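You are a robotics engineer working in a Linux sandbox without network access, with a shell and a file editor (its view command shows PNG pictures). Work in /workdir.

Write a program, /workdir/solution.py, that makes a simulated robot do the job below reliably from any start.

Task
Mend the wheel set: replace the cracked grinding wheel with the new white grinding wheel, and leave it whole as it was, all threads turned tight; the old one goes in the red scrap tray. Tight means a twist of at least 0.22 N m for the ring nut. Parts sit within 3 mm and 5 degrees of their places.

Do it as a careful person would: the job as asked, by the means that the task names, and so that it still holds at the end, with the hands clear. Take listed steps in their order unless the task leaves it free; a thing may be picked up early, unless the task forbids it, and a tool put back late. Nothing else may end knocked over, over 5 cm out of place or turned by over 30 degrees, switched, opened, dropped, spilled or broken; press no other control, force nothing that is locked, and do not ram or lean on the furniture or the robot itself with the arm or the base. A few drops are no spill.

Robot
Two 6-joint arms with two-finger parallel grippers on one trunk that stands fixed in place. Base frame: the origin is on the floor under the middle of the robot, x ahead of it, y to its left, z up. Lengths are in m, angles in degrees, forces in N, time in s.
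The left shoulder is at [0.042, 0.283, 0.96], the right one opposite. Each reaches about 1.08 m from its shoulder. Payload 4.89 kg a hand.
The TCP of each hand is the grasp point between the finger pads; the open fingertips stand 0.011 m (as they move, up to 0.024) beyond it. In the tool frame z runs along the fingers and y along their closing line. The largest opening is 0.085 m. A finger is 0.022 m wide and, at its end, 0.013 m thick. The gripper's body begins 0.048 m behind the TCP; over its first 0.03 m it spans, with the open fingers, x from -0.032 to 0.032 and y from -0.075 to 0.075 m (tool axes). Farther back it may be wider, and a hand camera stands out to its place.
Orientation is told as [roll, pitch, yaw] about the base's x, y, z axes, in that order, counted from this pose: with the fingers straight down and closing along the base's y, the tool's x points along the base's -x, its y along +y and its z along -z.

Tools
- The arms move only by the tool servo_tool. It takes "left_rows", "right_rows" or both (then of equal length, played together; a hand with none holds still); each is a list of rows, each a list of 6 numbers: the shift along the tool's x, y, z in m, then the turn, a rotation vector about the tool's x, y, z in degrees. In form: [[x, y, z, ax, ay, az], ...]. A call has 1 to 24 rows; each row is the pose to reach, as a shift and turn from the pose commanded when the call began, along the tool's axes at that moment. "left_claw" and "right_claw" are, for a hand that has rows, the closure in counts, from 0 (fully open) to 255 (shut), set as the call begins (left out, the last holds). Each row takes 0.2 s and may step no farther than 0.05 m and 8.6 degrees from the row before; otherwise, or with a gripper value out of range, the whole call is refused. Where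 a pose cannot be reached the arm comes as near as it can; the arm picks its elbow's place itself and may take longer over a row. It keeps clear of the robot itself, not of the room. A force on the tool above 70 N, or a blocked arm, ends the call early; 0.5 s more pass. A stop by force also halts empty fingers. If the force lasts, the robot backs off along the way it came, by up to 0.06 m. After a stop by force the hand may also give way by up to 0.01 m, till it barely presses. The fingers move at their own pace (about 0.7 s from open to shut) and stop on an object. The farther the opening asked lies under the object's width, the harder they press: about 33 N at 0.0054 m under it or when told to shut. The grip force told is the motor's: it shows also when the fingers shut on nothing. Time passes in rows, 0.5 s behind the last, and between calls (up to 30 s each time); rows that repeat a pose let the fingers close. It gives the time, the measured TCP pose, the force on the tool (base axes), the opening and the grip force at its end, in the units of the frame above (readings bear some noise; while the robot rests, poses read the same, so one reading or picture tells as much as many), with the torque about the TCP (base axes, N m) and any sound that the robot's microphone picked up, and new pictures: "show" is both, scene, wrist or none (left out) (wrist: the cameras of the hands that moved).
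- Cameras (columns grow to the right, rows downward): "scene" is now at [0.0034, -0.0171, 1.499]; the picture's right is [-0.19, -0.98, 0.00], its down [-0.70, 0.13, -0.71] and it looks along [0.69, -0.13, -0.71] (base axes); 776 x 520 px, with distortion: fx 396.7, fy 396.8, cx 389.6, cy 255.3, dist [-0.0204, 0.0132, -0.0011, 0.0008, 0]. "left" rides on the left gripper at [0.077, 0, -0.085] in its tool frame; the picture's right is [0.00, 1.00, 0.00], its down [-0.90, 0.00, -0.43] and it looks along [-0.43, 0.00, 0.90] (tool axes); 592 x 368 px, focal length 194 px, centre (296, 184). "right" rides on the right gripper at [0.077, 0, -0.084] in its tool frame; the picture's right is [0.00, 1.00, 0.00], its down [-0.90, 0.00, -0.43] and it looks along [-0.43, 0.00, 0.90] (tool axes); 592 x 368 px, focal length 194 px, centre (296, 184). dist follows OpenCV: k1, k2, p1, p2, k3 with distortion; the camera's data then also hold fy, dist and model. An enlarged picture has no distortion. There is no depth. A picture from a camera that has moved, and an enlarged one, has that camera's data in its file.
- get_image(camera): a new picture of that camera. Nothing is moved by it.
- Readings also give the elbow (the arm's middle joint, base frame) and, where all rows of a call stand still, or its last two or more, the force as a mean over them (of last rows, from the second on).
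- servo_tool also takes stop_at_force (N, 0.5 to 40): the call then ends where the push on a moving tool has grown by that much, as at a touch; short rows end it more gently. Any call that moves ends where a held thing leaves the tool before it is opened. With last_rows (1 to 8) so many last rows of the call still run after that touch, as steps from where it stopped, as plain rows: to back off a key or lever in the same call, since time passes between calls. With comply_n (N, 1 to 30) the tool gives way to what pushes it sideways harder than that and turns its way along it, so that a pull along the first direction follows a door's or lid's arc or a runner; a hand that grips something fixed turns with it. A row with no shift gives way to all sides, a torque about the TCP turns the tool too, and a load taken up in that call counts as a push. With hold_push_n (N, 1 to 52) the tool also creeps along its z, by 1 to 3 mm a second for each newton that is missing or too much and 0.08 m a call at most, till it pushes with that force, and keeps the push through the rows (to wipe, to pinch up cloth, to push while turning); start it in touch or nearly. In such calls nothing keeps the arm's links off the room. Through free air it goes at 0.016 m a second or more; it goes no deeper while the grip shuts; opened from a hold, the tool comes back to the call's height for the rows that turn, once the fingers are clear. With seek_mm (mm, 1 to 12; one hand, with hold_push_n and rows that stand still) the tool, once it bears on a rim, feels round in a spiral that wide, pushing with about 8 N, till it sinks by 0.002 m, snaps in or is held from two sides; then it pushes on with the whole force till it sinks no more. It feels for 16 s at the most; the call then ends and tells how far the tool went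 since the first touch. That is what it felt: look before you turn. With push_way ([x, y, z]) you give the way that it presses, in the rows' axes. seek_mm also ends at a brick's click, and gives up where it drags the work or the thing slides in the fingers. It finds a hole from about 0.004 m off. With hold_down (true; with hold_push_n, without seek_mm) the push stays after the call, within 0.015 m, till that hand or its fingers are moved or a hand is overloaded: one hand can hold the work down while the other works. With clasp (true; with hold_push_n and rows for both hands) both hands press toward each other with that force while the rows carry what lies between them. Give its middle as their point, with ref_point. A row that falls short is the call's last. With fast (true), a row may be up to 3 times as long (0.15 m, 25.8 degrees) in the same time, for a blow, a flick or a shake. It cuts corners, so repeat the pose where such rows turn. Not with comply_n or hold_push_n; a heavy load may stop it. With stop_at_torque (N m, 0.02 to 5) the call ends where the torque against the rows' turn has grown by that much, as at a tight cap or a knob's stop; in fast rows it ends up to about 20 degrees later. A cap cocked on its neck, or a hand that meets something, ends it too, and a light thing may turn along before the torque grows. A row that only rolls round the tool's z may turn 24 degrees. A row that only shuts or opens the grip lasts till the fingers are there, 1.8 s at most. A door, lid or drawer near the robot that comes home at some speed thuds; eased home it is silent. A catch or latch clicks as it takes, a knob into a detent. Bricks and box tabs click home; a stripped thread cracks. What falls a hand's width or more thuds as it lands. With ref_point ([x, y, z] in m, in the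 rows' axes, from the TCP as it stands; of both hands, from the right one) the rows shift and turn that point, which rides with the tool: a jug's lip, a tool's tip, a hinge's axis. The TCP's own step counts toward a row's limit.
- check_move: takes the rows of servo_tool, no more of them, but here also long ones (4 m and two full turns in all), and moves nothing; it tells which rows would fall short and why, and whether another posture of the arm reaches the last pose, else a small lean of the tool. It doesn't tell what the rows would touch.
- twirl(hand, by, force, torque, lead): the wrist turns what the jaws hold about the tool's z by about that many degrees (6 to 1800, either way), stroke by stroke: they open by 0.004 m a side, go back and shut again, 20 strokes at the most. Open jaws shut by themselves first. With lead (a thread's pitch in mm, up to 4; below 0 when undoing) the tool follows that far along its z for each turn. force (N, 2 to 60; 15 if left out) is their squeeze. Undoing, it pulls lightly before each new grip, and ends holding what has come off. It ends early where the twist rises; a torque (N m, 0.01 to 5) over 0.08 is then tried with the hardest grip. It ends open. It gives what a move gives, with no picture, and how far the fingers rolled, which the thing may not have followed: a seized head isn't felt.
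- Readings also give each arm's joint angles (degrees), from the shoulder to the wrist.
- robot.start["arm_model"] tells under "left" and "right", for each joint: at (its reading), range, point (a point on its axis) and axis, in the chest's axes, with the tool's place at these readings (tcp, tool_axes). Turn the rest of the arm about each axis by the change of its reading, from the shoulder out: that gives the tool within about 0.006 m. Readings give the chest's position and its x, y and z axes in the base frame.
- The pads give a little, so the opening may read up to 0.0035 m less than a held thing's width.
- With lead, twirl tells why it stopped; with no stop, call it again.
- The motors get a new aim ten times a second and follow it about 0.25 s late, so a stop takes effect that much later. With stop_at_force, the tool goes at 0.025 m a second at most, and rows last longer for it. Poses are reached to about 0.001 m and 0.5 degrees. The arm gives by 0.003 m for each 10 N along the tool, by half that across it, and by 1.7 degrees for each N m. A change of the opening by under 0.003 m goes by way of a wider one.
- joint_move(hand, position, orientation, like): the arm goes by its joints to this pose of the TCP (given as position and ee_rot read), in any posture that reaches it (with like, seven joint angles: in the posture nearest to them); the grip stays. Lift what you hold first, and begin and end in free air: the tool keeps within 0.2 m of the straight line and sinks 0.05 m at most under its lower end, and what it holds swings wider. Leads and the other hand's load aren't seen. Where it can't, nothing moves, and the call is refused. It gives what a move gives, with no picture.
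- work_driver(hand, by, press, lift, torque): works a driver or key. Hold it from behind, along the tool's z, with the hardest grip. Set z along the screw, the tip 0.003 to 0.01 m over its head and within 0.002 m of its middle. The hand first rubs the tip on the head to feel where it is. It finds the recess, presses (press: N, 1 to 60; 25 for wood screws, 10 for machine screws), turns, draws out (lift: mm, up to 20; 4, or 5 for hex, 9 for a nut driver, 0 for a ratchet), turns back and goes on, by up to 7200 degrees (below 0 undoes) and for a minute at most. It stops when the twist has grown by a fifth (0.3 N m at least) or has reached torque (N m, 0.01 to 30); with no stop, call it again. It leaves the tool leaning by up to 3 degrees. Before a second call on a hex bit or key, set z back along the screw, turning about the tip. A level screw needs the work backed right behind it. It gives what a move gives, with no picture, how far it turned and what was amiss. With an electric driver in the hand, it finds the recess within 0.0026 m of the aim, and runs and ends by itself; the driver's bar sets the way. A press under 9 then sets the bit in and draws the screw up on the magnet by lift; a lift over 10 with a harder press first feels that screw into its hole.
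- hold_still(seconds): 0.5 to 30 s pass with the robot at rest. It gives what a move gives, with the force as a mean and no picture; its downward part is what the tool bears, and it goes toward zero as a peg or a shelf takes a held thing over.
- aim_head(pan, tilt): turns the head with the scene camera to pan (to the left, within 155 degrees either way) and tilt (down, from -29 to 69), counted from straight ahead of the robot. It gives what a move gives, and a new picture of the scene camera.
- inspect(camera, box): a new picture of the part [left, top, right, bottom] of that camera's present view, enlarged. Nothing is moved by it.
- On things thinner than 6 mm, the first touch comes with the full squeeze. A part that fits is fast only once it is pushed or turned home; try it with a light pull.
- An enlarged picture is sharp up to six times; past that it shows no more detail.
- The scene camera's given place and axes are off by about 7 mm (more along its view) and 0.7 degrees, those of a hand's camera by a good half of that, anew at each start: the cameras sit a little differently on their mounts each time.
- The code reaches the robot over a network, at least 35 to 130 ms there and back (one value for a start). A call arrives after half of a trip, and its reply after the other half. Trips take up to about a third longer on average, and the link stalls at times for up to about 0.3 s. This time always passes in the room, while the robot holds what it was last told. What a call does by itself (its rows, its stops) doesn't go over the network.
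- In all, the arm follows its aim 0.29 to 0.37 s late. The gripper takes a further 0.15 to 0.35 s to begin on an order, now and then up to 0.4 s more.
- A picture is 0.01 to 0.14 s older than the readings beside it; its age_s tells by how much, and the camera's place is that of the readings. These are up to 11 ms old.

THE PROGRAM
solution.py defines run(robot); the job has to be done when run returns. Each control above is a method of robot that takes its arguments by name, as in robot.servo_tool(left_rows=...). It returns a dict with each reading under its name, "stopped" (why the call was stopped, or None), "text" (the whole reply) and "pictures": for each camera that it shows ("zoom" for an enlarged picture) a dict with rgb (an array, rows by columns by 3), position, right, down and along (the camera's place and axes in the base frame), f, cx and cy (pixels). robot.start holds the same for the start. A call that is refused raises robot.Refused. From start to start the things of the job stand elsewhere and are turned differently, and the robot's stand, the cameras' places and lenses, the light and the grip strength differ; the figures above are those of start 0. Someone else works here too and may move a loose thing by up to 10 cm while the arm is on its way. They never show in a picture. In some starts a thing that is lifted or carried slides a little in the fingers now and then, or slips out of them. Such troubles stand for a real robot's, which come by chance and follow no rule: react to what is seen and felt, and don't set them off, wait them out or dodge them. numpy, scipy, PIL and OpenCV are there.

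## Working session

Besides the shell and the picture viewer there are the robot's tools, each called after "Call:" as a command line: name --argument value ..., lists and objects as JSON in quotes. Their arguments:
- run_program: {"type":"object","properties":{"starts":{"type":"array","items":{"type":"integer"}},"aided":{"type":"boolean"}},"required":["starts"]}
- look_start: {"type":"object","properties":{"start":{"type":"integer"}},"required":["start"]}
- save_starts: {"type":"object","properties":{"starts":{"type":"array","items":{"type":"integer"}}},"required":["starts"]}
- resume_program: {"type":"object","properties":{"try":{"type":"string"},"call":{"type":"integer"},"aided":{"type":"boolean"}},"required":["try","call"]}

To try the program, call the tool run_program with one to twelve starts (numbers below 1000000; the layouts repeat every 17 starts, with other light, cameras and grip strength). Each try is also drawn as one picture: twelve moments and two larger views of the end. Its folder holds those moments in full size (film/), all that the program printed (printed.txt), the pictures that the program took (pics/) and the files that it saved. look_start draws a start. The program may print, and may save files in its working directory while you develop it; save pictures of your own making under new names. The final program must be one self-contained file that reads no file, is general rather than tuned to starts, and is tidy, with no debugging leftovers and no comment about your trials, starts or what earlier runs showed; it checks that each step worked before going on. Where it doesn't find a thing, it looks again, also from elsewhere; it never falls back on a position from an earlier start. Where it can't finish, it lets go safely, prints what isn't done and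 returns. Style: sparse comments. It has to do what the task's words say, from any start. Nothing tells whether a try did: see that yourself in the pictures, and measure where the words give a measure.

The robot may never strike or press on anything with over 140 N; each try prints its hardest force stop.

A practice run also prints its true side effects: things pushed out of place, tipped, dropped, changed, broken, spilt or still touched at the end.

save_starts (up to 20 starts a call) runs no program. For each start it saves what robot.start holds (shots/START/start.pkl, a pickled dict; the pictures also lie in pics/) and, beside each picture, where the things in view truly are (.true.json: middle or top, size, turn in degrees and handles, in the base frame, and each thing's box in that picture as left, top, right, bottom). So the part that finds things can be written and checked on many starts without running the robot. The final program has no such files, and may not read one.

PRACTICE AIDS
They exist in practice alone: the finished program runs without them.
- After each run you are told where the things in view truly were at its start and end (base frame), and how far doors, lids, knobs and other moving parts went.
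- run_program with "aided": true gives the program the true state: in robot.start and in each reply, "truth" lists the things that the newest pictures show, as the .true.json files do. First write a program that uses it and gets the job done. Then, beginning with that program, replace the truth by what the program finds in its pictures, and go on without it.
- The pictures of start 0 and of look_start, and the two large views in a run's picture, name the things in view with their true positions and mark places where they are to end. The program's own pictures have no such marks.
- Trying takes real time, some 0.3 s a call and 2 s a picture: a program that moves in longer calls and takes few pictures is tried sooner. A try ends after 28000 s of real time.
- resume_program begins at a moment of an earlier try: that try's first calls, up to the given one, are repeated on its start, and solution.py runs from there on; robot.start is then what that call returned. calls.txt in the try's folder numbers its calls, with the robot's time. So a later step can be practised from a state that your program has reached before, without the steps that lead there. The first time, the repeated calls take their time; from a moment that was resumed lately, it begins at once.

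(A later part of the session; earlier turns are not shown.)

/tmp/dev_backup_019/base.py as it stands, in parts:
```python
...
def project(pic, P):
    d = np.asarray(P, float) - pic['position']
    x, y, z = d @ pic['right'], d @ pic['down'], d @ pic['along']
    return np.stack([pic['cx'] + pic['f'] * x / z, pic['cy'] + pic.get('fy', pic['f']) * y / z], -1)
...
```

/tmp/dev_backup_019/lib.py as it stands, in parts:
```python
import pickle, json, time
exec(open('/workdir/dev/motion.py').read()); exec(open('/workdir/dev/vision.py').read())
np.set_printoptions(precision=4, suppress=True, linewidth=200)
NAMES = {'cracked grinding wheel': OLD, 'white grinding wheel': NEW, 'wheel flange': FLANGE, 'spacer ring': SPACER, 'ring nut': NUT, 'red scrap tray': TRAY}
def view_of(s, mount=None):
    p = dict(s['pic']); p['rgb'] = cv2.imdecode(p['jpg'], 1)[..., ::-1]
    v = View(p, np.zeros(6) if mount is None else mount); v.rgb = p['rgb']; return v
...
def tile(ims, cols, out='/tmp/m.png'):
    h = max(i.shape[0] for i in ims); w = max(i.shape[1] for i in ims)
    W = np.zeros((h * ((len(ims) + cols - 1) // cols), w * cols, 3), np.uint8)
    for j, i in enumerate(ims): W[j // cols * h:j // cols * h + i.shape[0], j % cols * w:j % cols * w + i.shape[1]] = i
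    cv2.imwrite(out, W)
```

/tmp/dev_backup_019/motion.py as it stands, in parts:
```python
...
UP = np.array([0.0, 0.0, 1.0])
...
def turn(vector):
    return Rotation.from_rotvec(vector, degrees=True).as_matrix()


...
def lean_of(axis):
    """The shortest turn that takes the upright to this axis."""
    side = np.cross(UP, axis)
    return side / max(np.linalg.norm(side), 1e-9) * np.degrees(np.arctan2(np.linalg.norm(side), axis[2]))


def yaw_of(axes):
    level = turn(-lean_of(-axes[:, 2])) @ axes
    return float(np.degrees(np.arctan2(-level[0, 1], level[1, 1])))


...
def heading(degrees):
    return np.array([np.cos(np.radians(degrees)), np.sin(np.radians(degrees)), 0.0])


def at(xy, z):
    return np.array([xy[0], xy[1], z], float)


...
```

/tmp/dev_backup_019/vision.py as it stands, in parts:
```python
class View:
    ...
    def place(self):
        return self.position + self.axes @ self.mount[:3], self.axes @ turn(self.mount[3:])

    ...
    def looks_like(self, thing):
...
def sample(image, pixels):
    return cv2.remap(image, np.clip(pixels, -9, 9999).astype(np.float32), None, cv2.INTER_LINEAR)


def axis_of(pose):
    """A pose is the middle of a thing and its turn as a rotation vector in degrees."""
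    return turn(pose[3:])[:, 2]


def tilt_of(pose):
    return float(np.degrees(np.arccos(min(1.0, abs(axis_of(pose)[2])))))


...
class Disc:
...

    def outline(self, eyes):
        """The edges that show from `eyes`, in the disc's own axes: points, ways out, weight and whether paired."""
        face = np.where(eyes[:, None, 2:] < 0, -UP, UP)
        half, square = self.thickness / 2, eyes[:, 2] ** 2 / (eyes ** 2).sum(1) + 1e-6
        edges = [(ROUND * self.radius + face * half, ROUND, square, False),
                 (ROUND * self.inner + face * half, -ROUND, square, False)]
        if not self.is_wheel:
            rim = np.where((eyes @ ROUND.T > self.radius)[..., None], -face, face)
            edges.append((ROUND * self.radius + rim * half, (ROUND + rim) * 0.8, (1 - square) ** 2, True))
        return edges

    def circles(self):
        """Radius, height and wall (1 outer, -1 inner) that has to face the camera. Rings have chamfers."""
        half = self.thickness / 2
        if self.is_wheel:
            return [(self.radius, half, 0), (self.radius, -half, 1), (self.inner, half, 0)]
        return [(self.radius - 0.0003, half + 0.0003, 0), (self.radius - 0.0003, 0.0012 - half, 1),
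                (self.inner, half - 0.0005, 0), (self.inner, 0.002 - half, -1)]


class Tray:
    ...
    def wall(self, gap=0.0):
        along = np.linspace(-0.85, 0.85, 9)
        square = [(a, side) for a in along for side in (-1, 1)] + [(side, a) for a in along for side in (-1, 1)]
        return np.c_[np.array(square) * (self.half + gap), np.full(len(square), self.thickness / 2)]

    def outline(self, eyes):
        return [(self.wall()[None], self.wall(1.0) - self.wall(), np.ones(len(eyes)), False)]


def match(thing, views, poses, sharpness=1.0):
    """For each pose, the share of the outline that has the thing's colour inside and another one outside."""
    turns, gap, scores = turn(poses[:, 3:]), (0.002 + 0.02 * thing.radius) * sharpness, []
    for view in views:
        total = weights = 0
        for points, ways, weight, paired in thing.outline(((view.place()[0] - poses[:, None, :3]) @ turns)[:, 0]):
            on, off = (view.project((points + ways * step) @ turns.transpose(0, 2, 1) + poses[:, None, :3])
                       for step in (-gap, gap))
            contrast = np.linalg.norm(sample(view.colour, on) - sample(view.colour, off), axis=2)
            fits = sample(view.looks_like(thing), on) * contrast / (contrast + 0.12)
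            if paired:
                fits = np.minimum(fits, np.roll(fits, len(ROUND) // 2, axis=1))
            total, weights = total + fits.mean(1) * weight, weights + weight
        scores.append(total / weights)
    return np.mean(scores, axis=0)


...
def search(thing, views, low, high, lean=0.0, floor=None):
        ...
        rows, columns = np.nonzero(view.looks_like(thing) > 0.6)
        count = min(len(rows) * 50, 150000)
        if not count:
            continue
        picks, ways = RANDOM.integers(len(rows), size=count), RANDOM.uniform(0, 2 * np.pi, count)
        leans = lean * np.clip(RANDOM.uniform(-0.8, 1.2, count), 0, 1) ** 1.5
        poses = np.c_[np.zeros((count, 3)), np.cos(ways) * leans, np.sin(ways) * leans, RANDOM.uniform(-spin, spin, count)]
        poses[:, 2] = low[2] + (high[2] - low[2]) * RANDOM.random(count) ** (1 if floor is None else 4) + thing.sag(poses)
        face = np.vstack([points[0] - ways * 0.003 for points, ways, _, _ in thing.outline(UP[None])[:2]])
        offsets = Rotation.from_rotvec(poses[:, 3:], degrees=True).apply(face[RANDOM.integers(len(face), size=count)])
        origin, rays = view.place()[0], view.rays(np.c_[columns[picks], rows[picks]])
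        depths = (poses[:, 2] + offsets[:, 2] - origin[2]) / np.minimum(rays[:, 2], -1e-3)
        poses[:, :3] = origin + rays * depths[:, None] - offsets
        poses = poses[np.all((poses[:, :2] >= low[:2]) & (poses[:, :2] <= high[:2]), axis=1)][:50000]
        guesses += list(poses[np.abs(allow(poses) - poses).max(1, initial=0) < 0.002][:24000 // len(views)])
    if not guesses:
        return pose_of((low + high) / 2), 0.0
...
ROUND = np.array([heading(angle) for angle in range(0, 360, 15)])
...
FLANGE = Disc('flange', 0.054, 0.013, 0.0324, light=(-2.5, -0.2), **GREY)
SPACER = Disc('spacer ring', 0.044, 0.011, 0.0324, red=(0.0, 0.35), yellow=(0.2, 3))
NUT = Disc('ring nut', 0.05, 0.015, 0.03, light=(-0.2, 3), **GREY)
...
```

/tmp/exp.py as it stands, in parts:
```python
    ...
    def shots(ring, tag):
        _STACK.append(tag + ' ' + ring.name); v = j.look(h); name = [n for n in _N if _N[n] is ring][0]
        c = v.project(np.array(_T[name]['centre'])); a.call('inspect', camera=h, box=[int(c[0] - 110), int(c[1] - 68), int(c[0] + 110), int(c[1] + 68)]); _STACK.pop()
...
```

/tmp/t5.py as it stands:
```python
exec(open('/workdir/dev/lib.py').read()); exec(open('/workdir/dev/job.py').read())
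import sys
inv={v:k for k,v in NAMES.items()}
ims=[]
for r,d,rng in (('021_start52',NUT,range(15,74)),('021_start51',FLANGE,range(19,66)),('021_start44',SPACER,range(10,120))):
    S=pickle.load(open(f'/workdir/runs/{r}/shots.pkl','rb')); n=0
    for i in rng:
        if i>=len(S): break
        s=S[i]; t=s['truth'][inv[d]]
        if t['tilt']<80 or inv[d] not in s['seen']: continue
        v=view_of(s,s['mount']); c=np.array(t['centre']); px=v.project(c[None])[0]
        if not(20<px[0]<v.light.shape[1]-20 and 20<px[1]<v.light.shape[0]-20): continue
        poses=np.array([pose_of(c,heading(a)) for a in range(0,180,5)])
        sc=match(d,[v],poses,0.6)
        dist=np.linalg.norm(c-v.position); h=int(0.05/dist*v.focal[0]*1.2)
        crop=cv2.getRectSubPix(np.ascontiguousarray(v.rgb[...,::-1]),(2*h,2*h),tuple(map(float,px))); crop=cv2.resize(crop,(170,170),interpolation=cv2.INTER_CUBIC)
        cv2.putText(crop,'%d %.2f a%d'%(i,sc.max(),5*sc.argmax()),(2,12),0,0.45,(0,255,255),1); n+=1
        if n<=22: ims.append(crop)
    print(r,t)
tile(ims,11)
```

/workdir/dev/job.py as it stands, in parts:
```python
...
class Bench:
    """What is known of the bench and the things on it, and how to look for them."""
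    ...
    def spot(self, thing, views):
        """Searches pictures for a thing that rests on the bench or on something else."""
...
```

View /tmp/m.png

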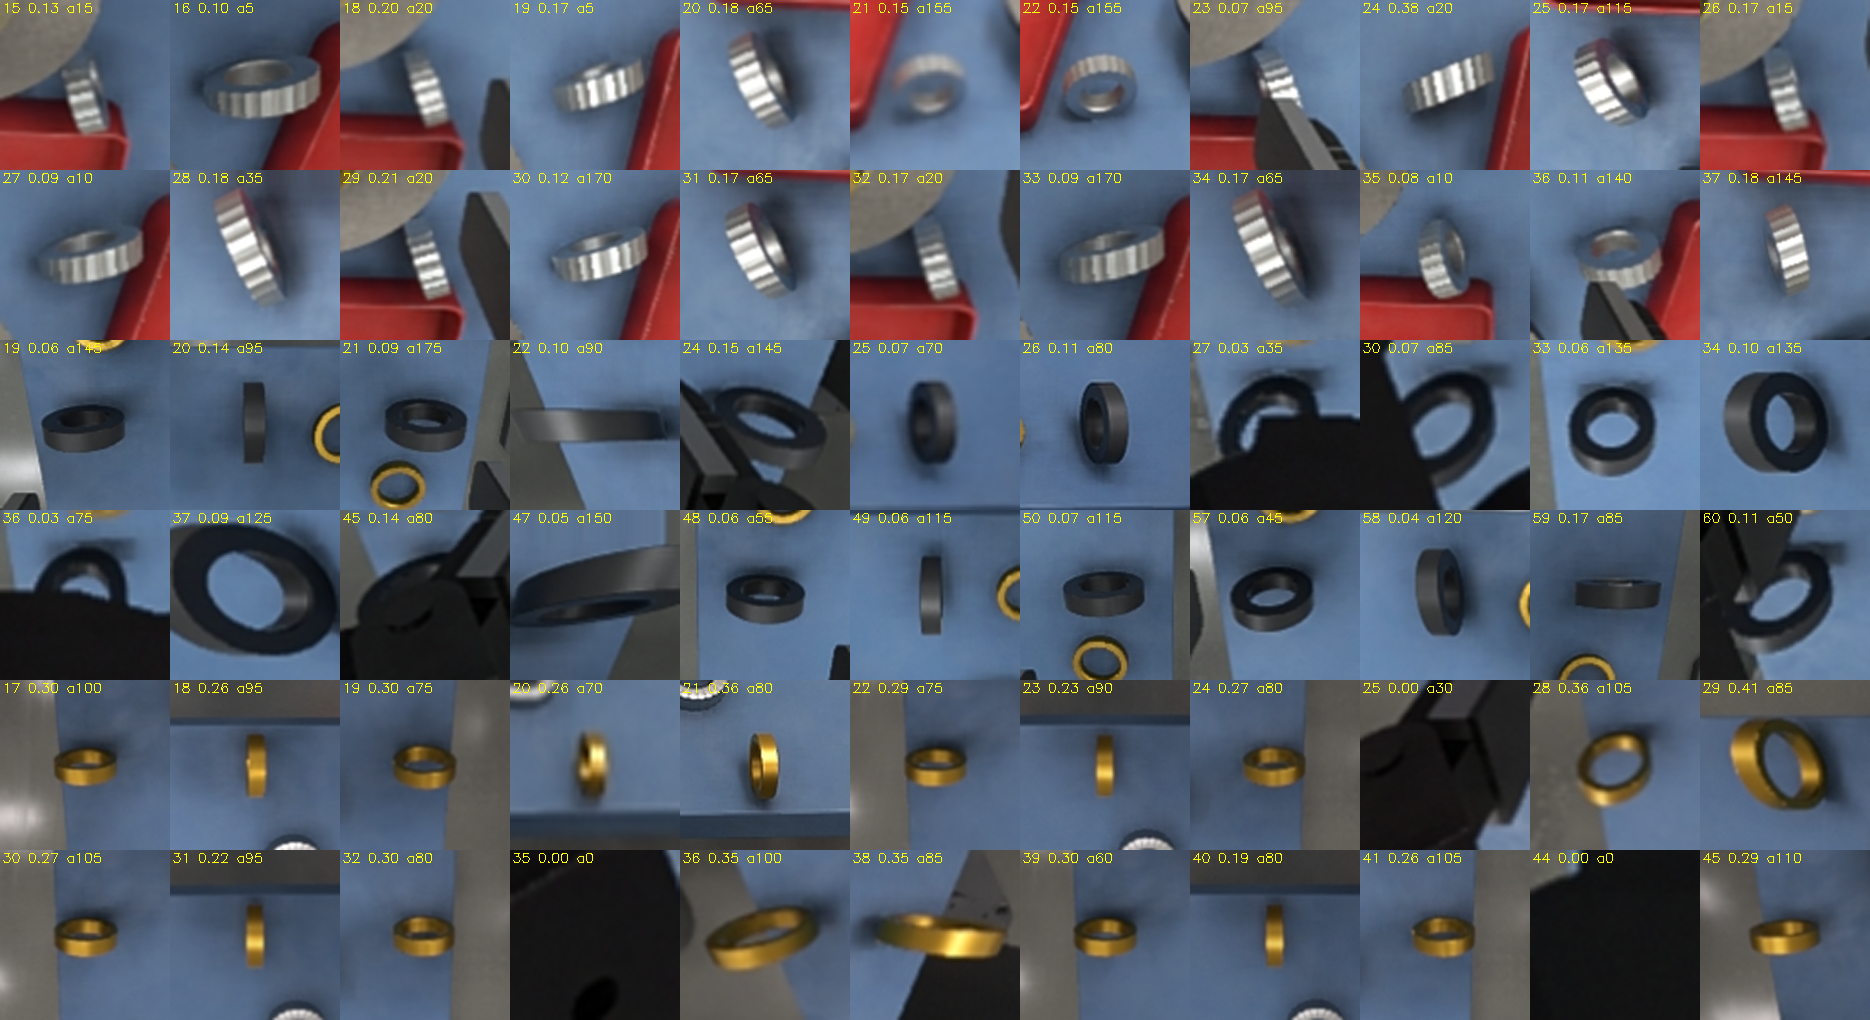

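```bash
cd /workdir && cat > /tmp/t6.py <<'EOF'
exec(open('/workdir/dev/lib.py').read()); exec(open('/workdir/dev/job.py').read())
inv={v:k for k,v in NAMES.items()}
for r,d,rng,ax in (('021_start52',NUT,[16,19,20,22,24,25,28,30,33,34,37],20),('021_start51',FLANGE,[19,20,21,26,34,48,49,58,59],90),('021_start44',SPACER,[17,18,19,21,29,36,38],90)):
    S=pickle.load(open(f'/workdir/runs/{r}/shots.pkl','rb'))
    for i in rng:
        s=S[i]; t=s['truth'][inv[d]]; v=view_of(s,s['mount']); c=np.array(t['centre'])
        T=turn(lean_of(heading(ax))); eye=(v.place()[0]-c)@T; e=eye/np.linalg.norm(eye); up=T[2]
        R=np.array([heading(a) for a in range(0,360,5)]); cos=R@e
        mir=(2*cos[:,None]*R-e)@up
        px=v.project((R*d.radius)@T.T+c)[None]
        out=[]
        for lo,hi in ((-1,-.3),(-.3,0),(0,.4),(.4,1)):
            m=(cos>0.25)&(mir>lo)&(mir<=hi)
            if m.sum()==0: out.append(' '*38); continue
            g=lambda ch:sample(ch,px)[0][m]
            out.append('n%2d L%5.2f/%5.2f r%5.2f b%5.2f like%.2f'%(m.sum(),*np.percentile(g(v.light),[15,85]),np.median(g(v.red)),np.median(g(v.blue)),g(v.looks_like(d)).mean()))
        print(d.name[:6],i,' | '.join(out))
EOF
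python3 /tmp/t6.py
```

```text
ring n 16 n 8 L-0.64/-0.50 r-0.17 b 0.19 like0.12 | n 4 L-0.26/-0.11 r 0.01 b 0.02 like0.86 | n 5 L-0.26/-0.09 r-0.02 b 0.01 like0.79 | n13 L-0.04/ 0.23 r-0.01 b 0.01 like0.98
ring n 19 n 9 L-0.33/-0.20 r-0.09 b 0.11 like0.43 | n 3 L-0.23/-0.15 r-0.04 b 0.06 like0.89 | n 5 L-0.10/-0.04 r 0.00 b 0.01 like1.00 | n13 L 0.15/ 0.50 r-0.01 b 0.03 like1.00
ring n 20 n 9 L-0.32/-0.19 r-0.08 b 0.12 like0.35 | n 3 L-0.16/-0.14 r-0.06 b 0.06 like0.99 | n 5 L-0.15/ 0.28 r-0.02 b 0.04 like0.98 | n13 L 0.15/ 0.55 r-0.02 b 0.04 like1.00
ring n 22 n 5 L-0.22/ 0.02 r 0.18 b 0.01 like0.03 | n 5 L-0.08/-0.01 r-0.09 b 0.13 like0.39 | n 6 L-0.02/ 0.10 r 0.01 b 0.01 like0.97 | n12 L 0.09/ 0.24 r 0.01 b 0.00 like1.00
ring n 24 n 8 L-0.40/-0.21 r-0.11 b 0.15 like0.25 | n 4 L-0.25/-0.13 r 0.00 b 0.03 like0.83 | n 5 L-0.09/ 0.04 r 0.00 b 0.01 like0.99 | n13 L 0.05/ 0.58 r-0.00 b 0.02 like1.00
ring n 25 n 8 L-0.40/-0.07 r-0.08 b 0.17 like0.06 | n 4 L-0.15/-0.01 r-0.06 b 0.10 like0.85 | n 5 L-0.12/ 0.31 r-0.04 b 0.05 like0.98 | n13 L 0.33/ 0.62 r-0.04 b 0.05 like1.00
ring n 28 n 8 L-0.23/-0.20 r-0.11 b 0.14 like0.37 | n 4 L-0.24/-0.14 r 0.01 b 0.05 like0.89 | n 4 L-0.15/ 0.04 r-0.02 b 0.04 like0.99 | n14 L-0.03/ 0.51 r-0.02 b 0.04 like1.00
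ring n 30 n 8 L-0.49/-0.24 r-0.11 b 0.16 like0.26 | n 4 L-0.34/-0.13 r-0.00 b 0.04 like0.65 | n 5 L-0.21/-0.08 r-0.01 b 0.01 like0.92 | n13 L 0.13/ 0.47 r-0.01 b 0.02 like1.00
ring n 33 n 8 L-0.63/-0.44 r-0.17 b 0.20 like0.13 | n 4 L-0.41/-0.14 r-0.02 b 0.05 like0.51 | n 5 L-0.16/-0.07 r 0.01 b 0.01 like0.97 | n13 L-0.06/ 0.25 r-0.02 b 0.01 like0.99
ring n 34 n 8 L-0.33/-0.29 r-0.12 b 0.18 like0.10 | n 4 L-0.29/-0.17 r 0.02 b 0.05 like0.67 | n 5 L-0.17/ 0.08 r 0.00 b 0.04 like0.96 | n13 L 0.10/ 0.58 r-0.02 b 0.04 like1.00
ring n 37 n 9 L-0.30/-0.25 r 0.18 b 0.03 like0.19 | n 3 L-0.29/-0.22 r-0.01 b 0.00 like0.57 | n 5 L-0.10/-0.04 r 0.06 b-0.00 like1.00 | n13 L 0.10/ 0.57 r-0.00 b 0.02 like1.00
flange 19 n 7 L-0.96/-0.62 r-0.11 b 0.12 like0.53 | n 4 L-0.99/-0.85 r-0.03 b 0.05 like1.00 | n 6 L-0.93/-0.73 r-0.00 b 0.03 like1.00 | n12 L-0.82/-0.43 r 0.00 b 0.01 like1.00
flange 20 n 9 L-1.03/-0.49 r-0.05 b 0.13 like0.63 | n 3 L-0.99/-0.87 r-0.00 b 0.03 like1.00 | n 5 L-0.97/-0.86 r 0.01 b 0.02 like1.00 | n13 L-0.92/-0.45 r 0.01 b 0.01 like1.00
flange 21 n 8 L-1.05/-0.61 r-0.14 b 0.20 like0.13 | n 4 L-1.09/-0.90 r-0.05 b 0.10 like0.84 | n 6 L-1.00/-0.84 r-0.01 b 0.06 like1.00 | n12 L-0.86/-0.61 r-0.00 b 0.02 like1.00
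flange 26 n 8 L-1.26/-0.82 r-0.13 b 0.20 like0.35 | n 3 L-0.97/-0.68 r-0.00 b 0.05 like0.96 | n 5 L-0.79/-0.58 r 0.01 b 0.03 like1.00 | n13 L-0.53/-0.17 r 0.02 b 0.01 like0.94
flange 34 n 6 L-0.78/-0.51 r-0.08 b 0.14 like0.50 | n 5 L-0.74/-0.21 r 0.00 b 0.04 like0.77 | n 7 L-0.55/-0.41 r 0.01 b 0.03 like1.00 | n11 L-0.53/-0.18 r 0.02 b 0.02 like0.94
flange 48 n 8 L-1.00/-0.45 r-0.10 b 0.15 like0.45 | n 3 L-0.96/-0.78 r 0.00 b 0.05 like1.00 | n 5 L-0.80/-0.75 r-0.03 b 0.03 like1.00 | n13 L-0.72/-0.37 r 0.01 b 0.02 like1.00
flange 49 n 9 L-1.21/-0.92 r-0.10 b 0.15 like0.53 | n 3 L-0.87/-0.39 r-0.04 b 0.06 like0.90 | n 5 L-0.91/-0.64 r 0.01 b 0.03 like1.00 | n13 L-0.63/-0.13 r 0.02 b 0.02 like0.83
flange 58 n 9 L-0.99/-0.37 r-0.05 b 0.11 like0.68 | n 3 L-0.91/-0.74 r-0.03 b 0.07 like1.00 | n 5 L-0.88/-0.79 r 0.01 b 0.03 like1.00 | n13 L-0.80/-0.46 r 0.02 b 0.02 like1.00
flange 59 n 8 L-1.00/-0.69 r-0.09 b 0.14 like0.52 | n 4 L-1.09/-1.03 r-0.02 b 0.04 like1.00 | n 5 L-1.04/-0.95 r-0.01 b 0.03 like1.00 | n13 L-0.89/-0.60 r-0.00 b 0.02 like1.00
spacer 17 n 8 L-0.47/-0.42 r 0.11 b-0.31 like0.31 | n 4 L-0.71/-0.39 r 0.22 b-0.87 like0.89 | n 5 L-0.53/-0.26 r 0.26 b-1.04 like1.00 | n13 L-0.24/ 0.19 r 0.24 b-1.03 like1.00
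spacer 18 n10 L-1.04/-0.19 r 0.14 b-0.29 like0.25 | n 3 L-0.93/-0.42 r 0.27 b-1.21 like0.83 | n 5 L-0.52/-0.26 r 0.27 b-1.05 like1.00 | n13 L-0.20/ 0.15 r 0.26 b-1.08 like1.00
spacer 19 n 7 L-0.62/-0.51 r 0.13 b-0.30 like0.30 | n 4 L-0.70/-0.57 r 0.22 b-0.83 like0.90 | n 6 L-0.53/-0.38 r 0.26 b-1.02 like1.00 | n12 L-0.26/ 0.02 r 0.26 b-1.06 like1.00
spacer 21 n 9 L-1.02/-0.93 r 0.25 b-0.96 like0.74 | n 3 L-0.77/-0.24 r 0.29 b-1.21 like0.67 | n 5 L-0.29/-0.16 r 0.26 b-0.83 like0.68 | n13 L-0.05/ 0.62 r 0.23 b-0.98 like0.94
spacer 29 n 7 L-0.62/-0.37 r 0.08 b-0.17 like0.14 | n 4 L-0.65/-0.36 r 0.22 b-0.72 like0.90 | n 6 L-0.36/-0.21 r 0.26 b-1.00 like1.00 | n12 L-0.20/ 0.35 r 0.25 b-1.05 like1.00
spacer 36 n 8 L-0.90/-0.77 r 0.00 b-0.54 like0.67 | n 3 L-0.57/-0.49 r 0.17 b-0.95 like0.74 | n 6 L-0.41/-0.19 r 0.21 b-0.86 like0.96 | n12 L-0.18/ 0.25 r 0.22 b-0.98 like1.00
spacer 38 n 9 L-0.91/-0.80 r-0.04 b-0.45 like0.50 | n 3 L-0.59/-0.37 r 0.18 b-0.90 like0.98 | n 4 L-0.39/-0.18 r 0.23 b-0.91 like1.00 | n14 L-0.20/ 0.46 r 0.23 b-0.98 like1.00
```

```bash
cd /workdir && cp -r dev /tmp/dev_backup_021 && python3 - <<'EOF'
import re
p='dev/vision.py'; s=open(p).read()
old=s[s.index("    def outline(self, eyes):\n        \"\"\"The edges that show"):s.index("    def circles(self):")]
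new='''    def outline(self, eyes, ups):
        """Edges seen from the directions `eyes`, in the disc's own axes: points, ways out, weights and whether paired.
        A ring shows its own colour only where it mirrors the room and not the bench."""
        def shows(normals):
            facing = (normals * eyes).sum(2, keepdims=True)
            mirrored = ((2 * facing * normals - eyes) * ups).sum(2)
            return facing[..., 0] ** 2 * (1.0 if self.is_wheel else np.clip(1 + 4 * mirrored, 0, 1))

        face, half = np.where(eyes[..., 2:] < 0, -UP, UP), self.thickness / 2
        edges = [(ROUND * self.radius + face * half, ROUND, shows(face), False),
                 (ROUND * self.inner + face * half, -ROUND, shows(face), False)]
        if not self.is_wheel:
            angles = np.arctan2(eyes[..., 1], eyes[..., 0]) + np.tile(np.linspace(-1.2, 1.2, 12), 2)
            rim, sides = np.dstack([np.cos(angles), np.sin(angles), 0 * angles]), np.repeat([UP, -UP], 12, axis=0)
            edges.append((rim * self.radius + sides * half, sides, 4 * shows(rim), True))
        return edges

'''
s=s.replace(old,new)
s=s.replace('''    def outline(self, eyes):
        return [(self.wall()[None], self.wall(1.0) - self.wall(), np.ones(len(eyes)), False)]''','''    def outline(self, eyes, ups):
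        return [(self.wall()[None], self.wall(1.0) - self.wall(), np.ones((len(eyes), 1)), False)]''')
s=s.replace('''        total = weights = 0
        for points, ways, weight, paired in thing.outline(((view.place()[0] - poses[:, None, :3]) @ turns)[:, 0]):
''','''        eyes, total, weights = (view.place()[0] - poses[:, None, :3]) @ turns, 0, 0.01
        for points, ways, weight, paired in thing.outline(eyes / np.linalg.norm(eyes, axis=2)[..., None], turns[:, 2:]):
''')
s=s.replace("total, weights = total + fits.mean(1) * weight, weights + weight","total, weights = total + (fits * weight).mean(1), weights + weight.mean(1)")
s=s.replace("thing.outline(UP[None])[:2]","thing.outline(UP[None, None], UP)[:2]")
open(p,'w').write(s)
EOF
python3 /tmp/t5.py
```

```text
021_start52 {'name': 'ring nut', 'centre': [0.638, 0.194, 0.745], 'size': [0.05, 0.05, 0.015], 'yaw': 110.0, 'tilt': 90, 'foot_top_z': [0.71, 0.78]}
021_start51 {'name': 'wheel flange', 'centre': [0.646, -0.366, 0.747], 'size': [0.054, 0.054, 0.013], 'yaw': 0.0, 'tilt': 90, 'foot_top_z': [0.711, 0.783]}
021_start44 {'name': 'spacer ring', 'centre': [0.818, -0.02, 0.805], 'size': [0.044, 0.044, 0.011], 'yaw': 12.0, 'tilt': 180, 'foot_top_z': [0.8, 0.811]}
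```

View /tmp/m.png

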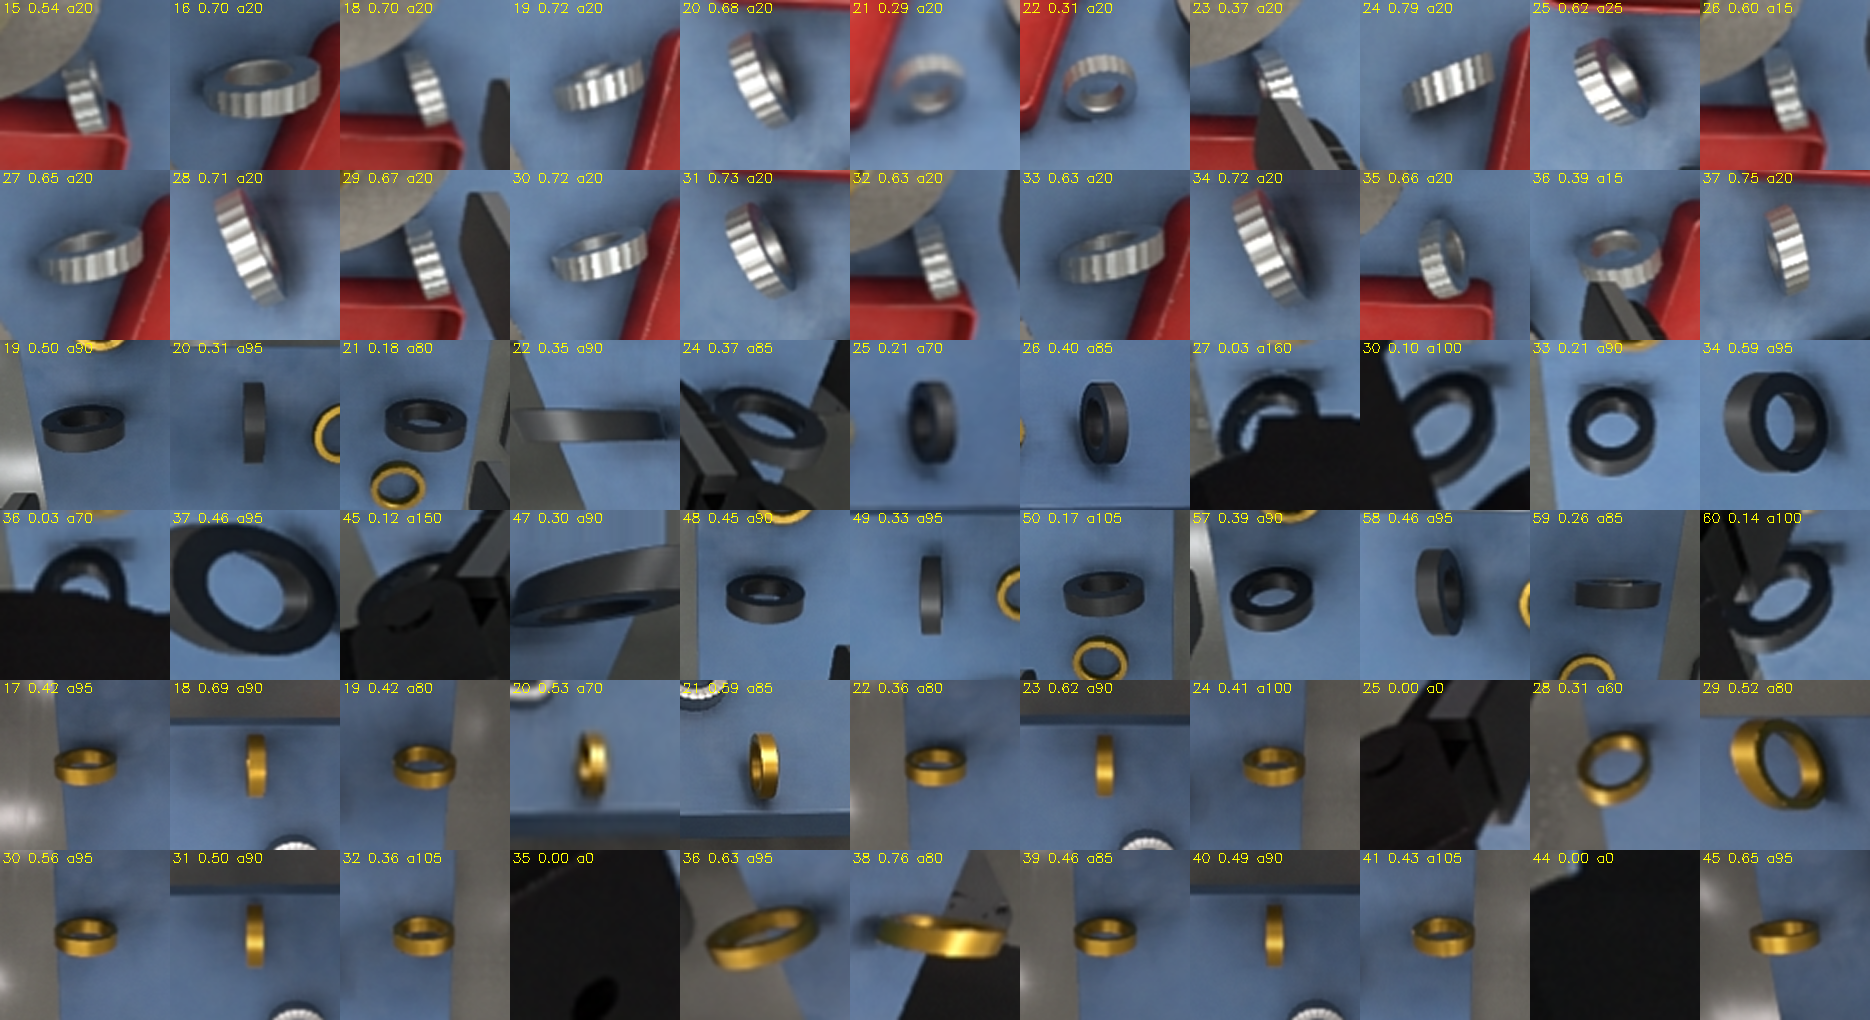

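```bash
cd /workdir && cat > /tmp/t7.py <<'EOF'
exec(open('/workdir/dev/lib.py').read()); exec(open('/workdir/dev/job.py').read())
import sys,glob
inv={v:k for k,v in NAMES.items()}
def bench(a):
    B=Bench.__new__(Bench); B.hub,B.top,B.stand=a['hub'],a['top'],a['stand']; B.poses={t:a['poses'][t.name] for t in NAMES.values() if t.name in a['poses']}; return B
def groups(S,lo=10,hi=999):
    i=lo
    while i<min(hi,len(S)-1):
        a,b=S[i],S[i+1]
        if a['cam']==b['cam']!='scene' and a['tag']==b['tag'] and a['tag'].split('/')[-1].startswith('find ') and abs(abs(yaw_of(a['pose'][a['cam']][1]))-90)<3 and abs(yaw_of(b['pose'][b['cam']][1]))<3:
            g=[a,b]
            if i+2<len(S) and S[i+2]['tag']==a['tag'] and S[i+2]['cam']==a['cam'] and abs(yaw_of(S[i+2]['pose'][a['cam']][1])+yaw_of(a['pose'][a['cam']][1]))<3: g.append(S[i+2])
            yield i,g; i+=len(g)
        else: i+=1
if __name__=='__main__':
  for r,d,lo,hi in [(('021_start52',NUT,15,74),),(('021_start51',FLANGE,19,66),('021_start44',SPACER,17,46))][int(sys.argv[1])]:
    S=pickle.load(open(f'/workdir/runs/{r}/shots.pkl','rb'))
    for i,g in groups(S,lo,hi):
        views=[view_of(s,s['mount']) for s in g]; B=bench(g[0]); t=g[-1]['truth'][inv[d]]; out=[]
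        vis=[int(np.all(np.abs(v.project(np.array([t['centre']]))[0]-[296,150])<[280,140])) for v in views]
        for n in (2,3):
            t0=time.time(); p,sc=B.spot(d,views[:n]); e=np.linalg.norm(p[:3]-t['centre'])
            out.append('%.2f e%.0f t%.0f a%.0f %s %.1fs'%(sc,e*1e3,tilt_of(p),np.degrees(np.arctan2(*axis_of(p)[1::-1]))%180,' FALSE@%s'%((p[:3]-at(B.hub,B.top)).round(2).tolist()) if e>0.02 else '',time.time()-t0))
        print(r,i,vis,' | '.join(out),flush=True)
EOF
(python3 /tmp/t7.py 0 > /tmp/o0.txt 2>&1 &  python3 /tmp/t7.py 1 > /tmp/o1.txt 2>&1; wait); cat /tmp/o0.txt /tmp/o1.txt
```

```text
021_start52 15 [1, 1, 0] 0.64 e6 t84 a30  1.6s | 0.55 e4 t83 a23  2.2s
021_start52 18 [1, 1, 1] 0.72 e4 t82 a24  1.3s | 0.72 e3 t86 a20  2.1s
021_start52 23 [1, 1, 1] 0.60 e4 t85 a19  1.5s | 0.63 e4 t79 a20  2.3s
021_start52 26 [1, 1, 1] 0.69 e6 t82 a25  1.6s | 0.67 e6 t82 a23  2.3s
021_start52 29 [1, 1, 1] 0.74 e5 t83 a24  1.5s | 0.74 e2 t89 a20  2.2s
021_start52 32 [1, 1, 1] 0.70 e4 t89 a23  1.6s | 0.69 e5 t85 a22  2.0s
021_start52 35 [1, 1, 1] 0.49 e157 t59 a36  FALSE@[0.03, 0.02, 0.08] 1.5s | 0.65 e2 t88 a21  2.2s
021_start52 38 [1, 1, 1] 0.73 e2 t88 a22  1.4s | 0.72 e2 t90 a20  2.2s
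021_start52 41 [1, 1, 1] 0.78 e2 t88 a20  1.5s | 0.74 e1 t90 a19  2.1s
021_start52 44 [1, 1, 1] 0.72 e4 t79 a24  1.5s | 0.72 e2 t87 a20  2.3s
021_start52 47 [0, 1, 0] 0.71 e9 t83 a25  1.6s | 0.47 e8 t89 a23  2.3s
021_start52 50 [0, 0, 0] 0.24 e412 t21 a132  FALSE@[0.03, -0.28, 0.05] 1.6s | 0.27 e171 t29 a55  FALSE@[-0.03, -0.04, 0.07] 2.1s
021_start52 53 [1, 1, 1] 0.72 e3 t88 a22  1.5s | 0.70 e4 t87 a17  2.3s
021_start52 56 [1, 1, 1] 0.69 e5 t83 a22  1.5s | 0.68 e1 t87 a20  2.1s
021_start52 59 [0, 1, 0] 0.30 e366 t4 a128  FALSE@[-0.06, -0.25, 0.05] 1.3s | 0.27 e312 t21 a145  FALSE@[-0.03, -0.19, 0.04] 2.0s
021_start52 62 [0, 1, 0] 0.29 e360 t33 a24  FALSE@[-0.05, -0.25, 0.03] 1.3s | 0.26 e360 t32 a18  FALSE@[-0.05, -0.25, 0.03] 2.1s
021_start52 65 [0, 1, 0] 0.43 e200 t32 a57  FALSE@[0.06, -0.03, 0.02] 1.1s | 0.33 e7 t83 a34  1.6s
021_start52 68 [0, 0, 0] 0.44 e162 t32 a126  FALSE@[0.06, 0.03, 0.02] 1.3s | 0.31 e360 t54 a91  FALSE@[-0.0, -0.23, 0.08] 1.9s
021_start52 71 [0, 0, 0] 0.33 e321 t44 a76  FALSE@[0.03, -0.19, 0.05] 1.4s | 0.33 e119 t24 a72  FALSE@[-0.01, 0.02, 0.02] 2.1s
021_start51 19 [1, 1, 1] 0.55 e1 t83 a91  1.3s | 0.55 e2 t90 a90  2.1s
021_start51 22 [1, 0, 1] 0.38 e378 t86 a55  FALSE@[0.11, -0.54, 0.03] 1.4s | 0.30 e3 t90 a93  2.3s
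021_start51 27 [0, 0, 0] 0.36 e493 t90 a126  FALSE@[0.02, 0.16, 0.05] 1.6s | 0.36 e412 t88 a33  FALSE@[-0.21, 0.12, 0.03] 2.4s
021_start51 30 [0, 0, 0] 0.37 e518 t88 a126  FALSE@[0.1, 0.15, 0.03] 1.4s | 0.26 e363 t38 a84  FALSE@[0.0, 0.02, 0.02] 2.3s
021_start51 33 [1, 1, 0] 0.37 e352 t82 a120  FALSE@[-0.05, 0.04, 0.03] 1.5s | 0.28 e344 t82 a139  FALSE@[0.01, -0.0, 0.03] 2.3s
021_start51 36 [0, 1, 0] 0.36 e467 t89 a124  FALSE@[-0.02, 0.15, 0.03] 1.5s | 0.27 e397 t78 a3  FALSE@[-0.21, 0.1, 0.03] 2.3s
021_start51 39 [0, 0, 0] 0.36 e530 t89 a36  FALSE@[-0.1, 0.23, 0.03] 1.4s | 0.24 e535 t85 a33  FALSE@[-0.1, 0.24, 0.03] 2.4s
021_start51 42 [0, 0, 0] 0.35 e696 t89 a126  FALSE@[-0.11, 0.4, 0.03] 1.5s | 0.25 e646 t87 a141  FALSE@[-0.07, 0.34, 0.04] 1.9s
021_start51 45 [1, 0, 1] 0.41 e416 t84 a123  FALSE@[0.13, -0.01, 0.03] 1.5s | 0.26 e85 t89 a141  FALSE@[-0.11, -0.24, 0.03] 2.2s
021_start51 48 [1, 1, 1] 0.37 e149 t88 a51  FALSE@[-0.12, -0.43, 0.03] 1.2s | 0.48 e1 t86 a92  1.9s
021_start51 51 [0, 0, 0] 0.39 e392 t89 a53  FALSE@[-0.03, 0.07, 0.03] 1.4s | 0.25 e392 t82 a47  FALSE@[-0.04, 0.07, 0.03] 2.0s
021_start51 54 [0, 0, 0] 0.35 e691 t85 a41  FALSE@[-0.09, 0.39, 0.05] 1.4s | 0.24 e575 t87 a61  FALSE@[0.13, 0.2, 0.03] 2.5s
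021_start51 57 [1, 1, 1] 0.56 e3 t82 a90  1.6s | 0.48 e2 t90 a91  2.0s
021_start51 60 [1, 1, 0] 0.37 e439 t88 a124  FALSE@[0.08, 0.07, 0.03] 1.5s | 0.24 e439 t79 a131  FALSE@[0.07, 0.07, 0.03] 2.1s
021_start51 63 [0, 0, 0] 0.34 e628 t87 a61  FALSE@[0.09, 0.28, 0.04] 1.1s | 0.23 e626 t88 a61  FALSE@[0.09, 0.27, 0.03] 2.2s
021_start44 17 [1, 1, 1] 0.73 e7 t72 a95  0.9s | 0.65 e1 t90 a91  1.7s
021_start44 22 [1, 1, 1] 0.68 e7 t71 a96  0.9s | 0.61 e8 t70 a97  1.6s
021_start44 25 [1, 0, 0] 0.00 e279 t28 a51  FALSE@[0.01, -0.0, 0.02] 0.6s | 0.00 e279 t28 a47  FALSE@[0.01, -0.0, 0.01] 0.8s
021_start44 28 [1, 1] 0.64 e3 t90 a93  1.0s | 0.64 e3 t86 a92  0.9s
021_start44 30 [1, 1, 1] 0.64 e7 t69 a97  1.0s | 0.59 e6 t74 a84  1.6s
021_start44 33 [0, 0, 0] 0.00 e272 t13 a97  FALSE@[-0.01, 0.01, 0.01] 0.5s | 0.00 e284 t11 a124  FALSE@[-0.0, 0.01, 0.07] 0.9s
021_start44 36 [1, 0, 1] 0.36 e7 t85 a95  0.8s | 0.49 e4 t86 a89  1.5s
021_start44 39 [1, 1, 1] 0.63 e8 t67 a92  0.9s | 0.58 e7 t70 a93  1.5s
021_start44 42 [0, 0, 0] 0.00 e277 t10 a34  FALSE@[0.05, -0.06, 0.01] 0.5s | 0.00 e272 t8 a147  FALSE@[-0.01, -0.0, 0.06] 0.8s
021_start44 45 [1, 1, 1] 0.70 e6 t71 a95  0.9s | 0.67 e7 t71 a92  1.6s
```

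```bash
cd /workdir && grep -n "INJECT" runs/021_start45/trace.txt; tac runs/021_start45/trace.txt | sed '/INJECT/q' | tac | grep -v -E "plan_grip|free_spot" | sed 's/^ *//' | cut -c1-170 | head -70
```

```text
142:         INJECT carry flange row 7 of 29
187:         INJECT carry flange row 10 of 17
283:         INJECT carry cracked wheel row 4 of 15
415:         INJECT carry white wheel row 10 of 15
INJECT carry white wheel row 10 of 15
TRUTH white grinding wheel [0.675, -0.071, 0.787] -98.0 58
c239 t490 l [0.6809, 0.0124, 0.852] y90 F[0.0, 1.0, -0.0] Tz0.00 g0 w0.0600 r [0.6828, -0.1563, 0.8542] y-89 F[-1.0, -2.0, -1.0] Tz-0.04 g0 w0.0607 in row 3 (left hand): 
=> carry False 
c240 t492 l [0.6815, 0.0232, 0.8517] y90 F[0.0, -0.0, -0.0] Tz-0.02 g0 w0.0600 r [0.6822, -0.1686, 0.8546] y-89 F[0.0, -0.0, 0.0] Tz0.00 g0 w0.0607 
c241 t492 l [0.6818, 0.0244, 0.8707] y90 F[0.0, -0.0, 0.0] Tz0.01 g0 w0.0600 r [0.6818, -0.1676, 0.8703] y-89 F[0.0, -1.0, -1.0] Tz-0.01 g0 w0.0607 
=> lower_wheel False 
find white wheel
pic 49 right
pic 50 right
search white wheel ([0.6747, -0.072, 0.7888] t58.7, 0.3409) err [-0.3, -1.0, 1.8] tilt 58
pic 51 right
search white wheel ([0.6748, -0.0721, 0.7884] t57.5, 0.3217) err [-0.2, -1.1, 1.4] tilt 58
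pic 52 scene
pic 53 scene
search white wheel ([0.6724, -0.0716, 0.7912] t57.5, 0.8827) err [-2.6, -0.6, 4.2] tilt 58
pic 54 right
pic 55 right
search white wheel ([0.6755, -0.0718, 0.7876] t58.6, 0.4703) err [0.5, -0.8, 0.6] tilt 58
pic 56 right
search white wheel ([0.6758, -0.0716, 0.7873] t58.2, 0.4453) err [0.8, -0.6, 0.3] tilt 58
pic 57 right
pic 58 right
search white wheel ([0.6754, -0.0717, 0.789] t57.5, 0.3881) err [0.4, -0.7, 2.0] tilt 58
pic 59 right
search white wheel ([0.6756, -0.0718, 0.7887] t57.0, 0.3989) err [0.6, -0.8, 1.7] tilt 58
pic 60 right
pic 61 right
search white wheel ([0.6751, -0.0721, 0.7884] t58.7, 0.7754) err [0.1, -1.1, 1.4] tilt 58
fit_edges white wheel [0.6752, -0.0717, 0.7881] t58.1 err [0.2, -0.7, 1.1] tilt 58
pic 62 right
pic 63 right
search white wheel ([0.6747, -0.0718, 0.7876] t57.3, 0.4456) err [-0.3, -0.8, 0.6] tilt 58
pic 64 right
search white wheel ([0.6749, -0.0717, 0.7873] t56.1, 0.4204) err [-0.1, -0.7, 0.3] tilt 58
pic 65 right
pic 66 right
search white wheel ([0.6755, -0.0732, 0.7869] t58.7, 0.3188) err [0.5, -2.2, -0.1] tilt 58
pic 67 right
search white wheel ([0.6763, -0.0719, 0.7895] t56.9, 0.2663) err [1.3, -0.9, 2.5] tilt 58
pic 68 right
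pic 69 right
search white wheel ([0.6745, -0.0721, 0.7878] t57.8, 0.5773) err [-0.5, -1.1, 0.8] tilt 58
fit_edges white wheel [0.6744, -0.0711, 0.7875] t58.0 err [-0.6, -0.1, 0.5] tilt 58
pic 70 right
pic 71 right
search white wheel ([0.6749, -0.072, 0.7875] t56.2, 0.4614) err [-0.1, -1.0, 0.5] tilt 58
pic 72 right
search white wheel ([0.6757, -0.0716, 0.787] t58.0, 0.4337) err [0.7, -0.6, 0.0] tilt 58
pic 73 right
pic 74 right
search white wheel ([0.6766, -0.0727, 0.7869] t57.1, 0.6451) err [1.6, -1.7, -0.1] tilt 58
fit_edges white wheel [0.6761, -0.0719, 0.787] t57.8 err [1.1, -0.9, 0.0] tilt 58
pic 75 right
pic 76 right
search white wheel ([0.6748, -0.0718, 0.7866] t56.3, 0.4514) err [-0.2, -0.8, -0.4] tilt 58
pic 77 right
search white wheel ([0.6752, -0.0716, 0.7867] t58.6, 0.4224) err [0.2, -0.6, -0.3] tilt 58
pic 78 right
pic 79 right
search white wheel ([0.675, -0.0702, 0.7874] t58.5, 0.4183) err [-0.0, 0.8, 0.4] tilt 58
pic 80 right
search white wheel ([0.6749, -0.0717, 0.7892] t57.7, 0.4242) err [-0.1, -0.7, 2.2] tilt 58
fit_edges white wheel [0.6743, -0.0711, 0.7883] t58.0 err [-0.7, -0.1, 1.3] tilt 58
pic 81 right
pic 82 right
search white wheel ([0.6755, -0.0716, 0.787] t58.3, 0.4658) err [0.5, -0.6, 0.0] tilt 58
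pic 83 right
search white wheel ([0.6756, -0.0718, 0.7866] t58.3, 0.4326) err [0.6, -0.8, -0.4] tilt 58
pic 84 left
```

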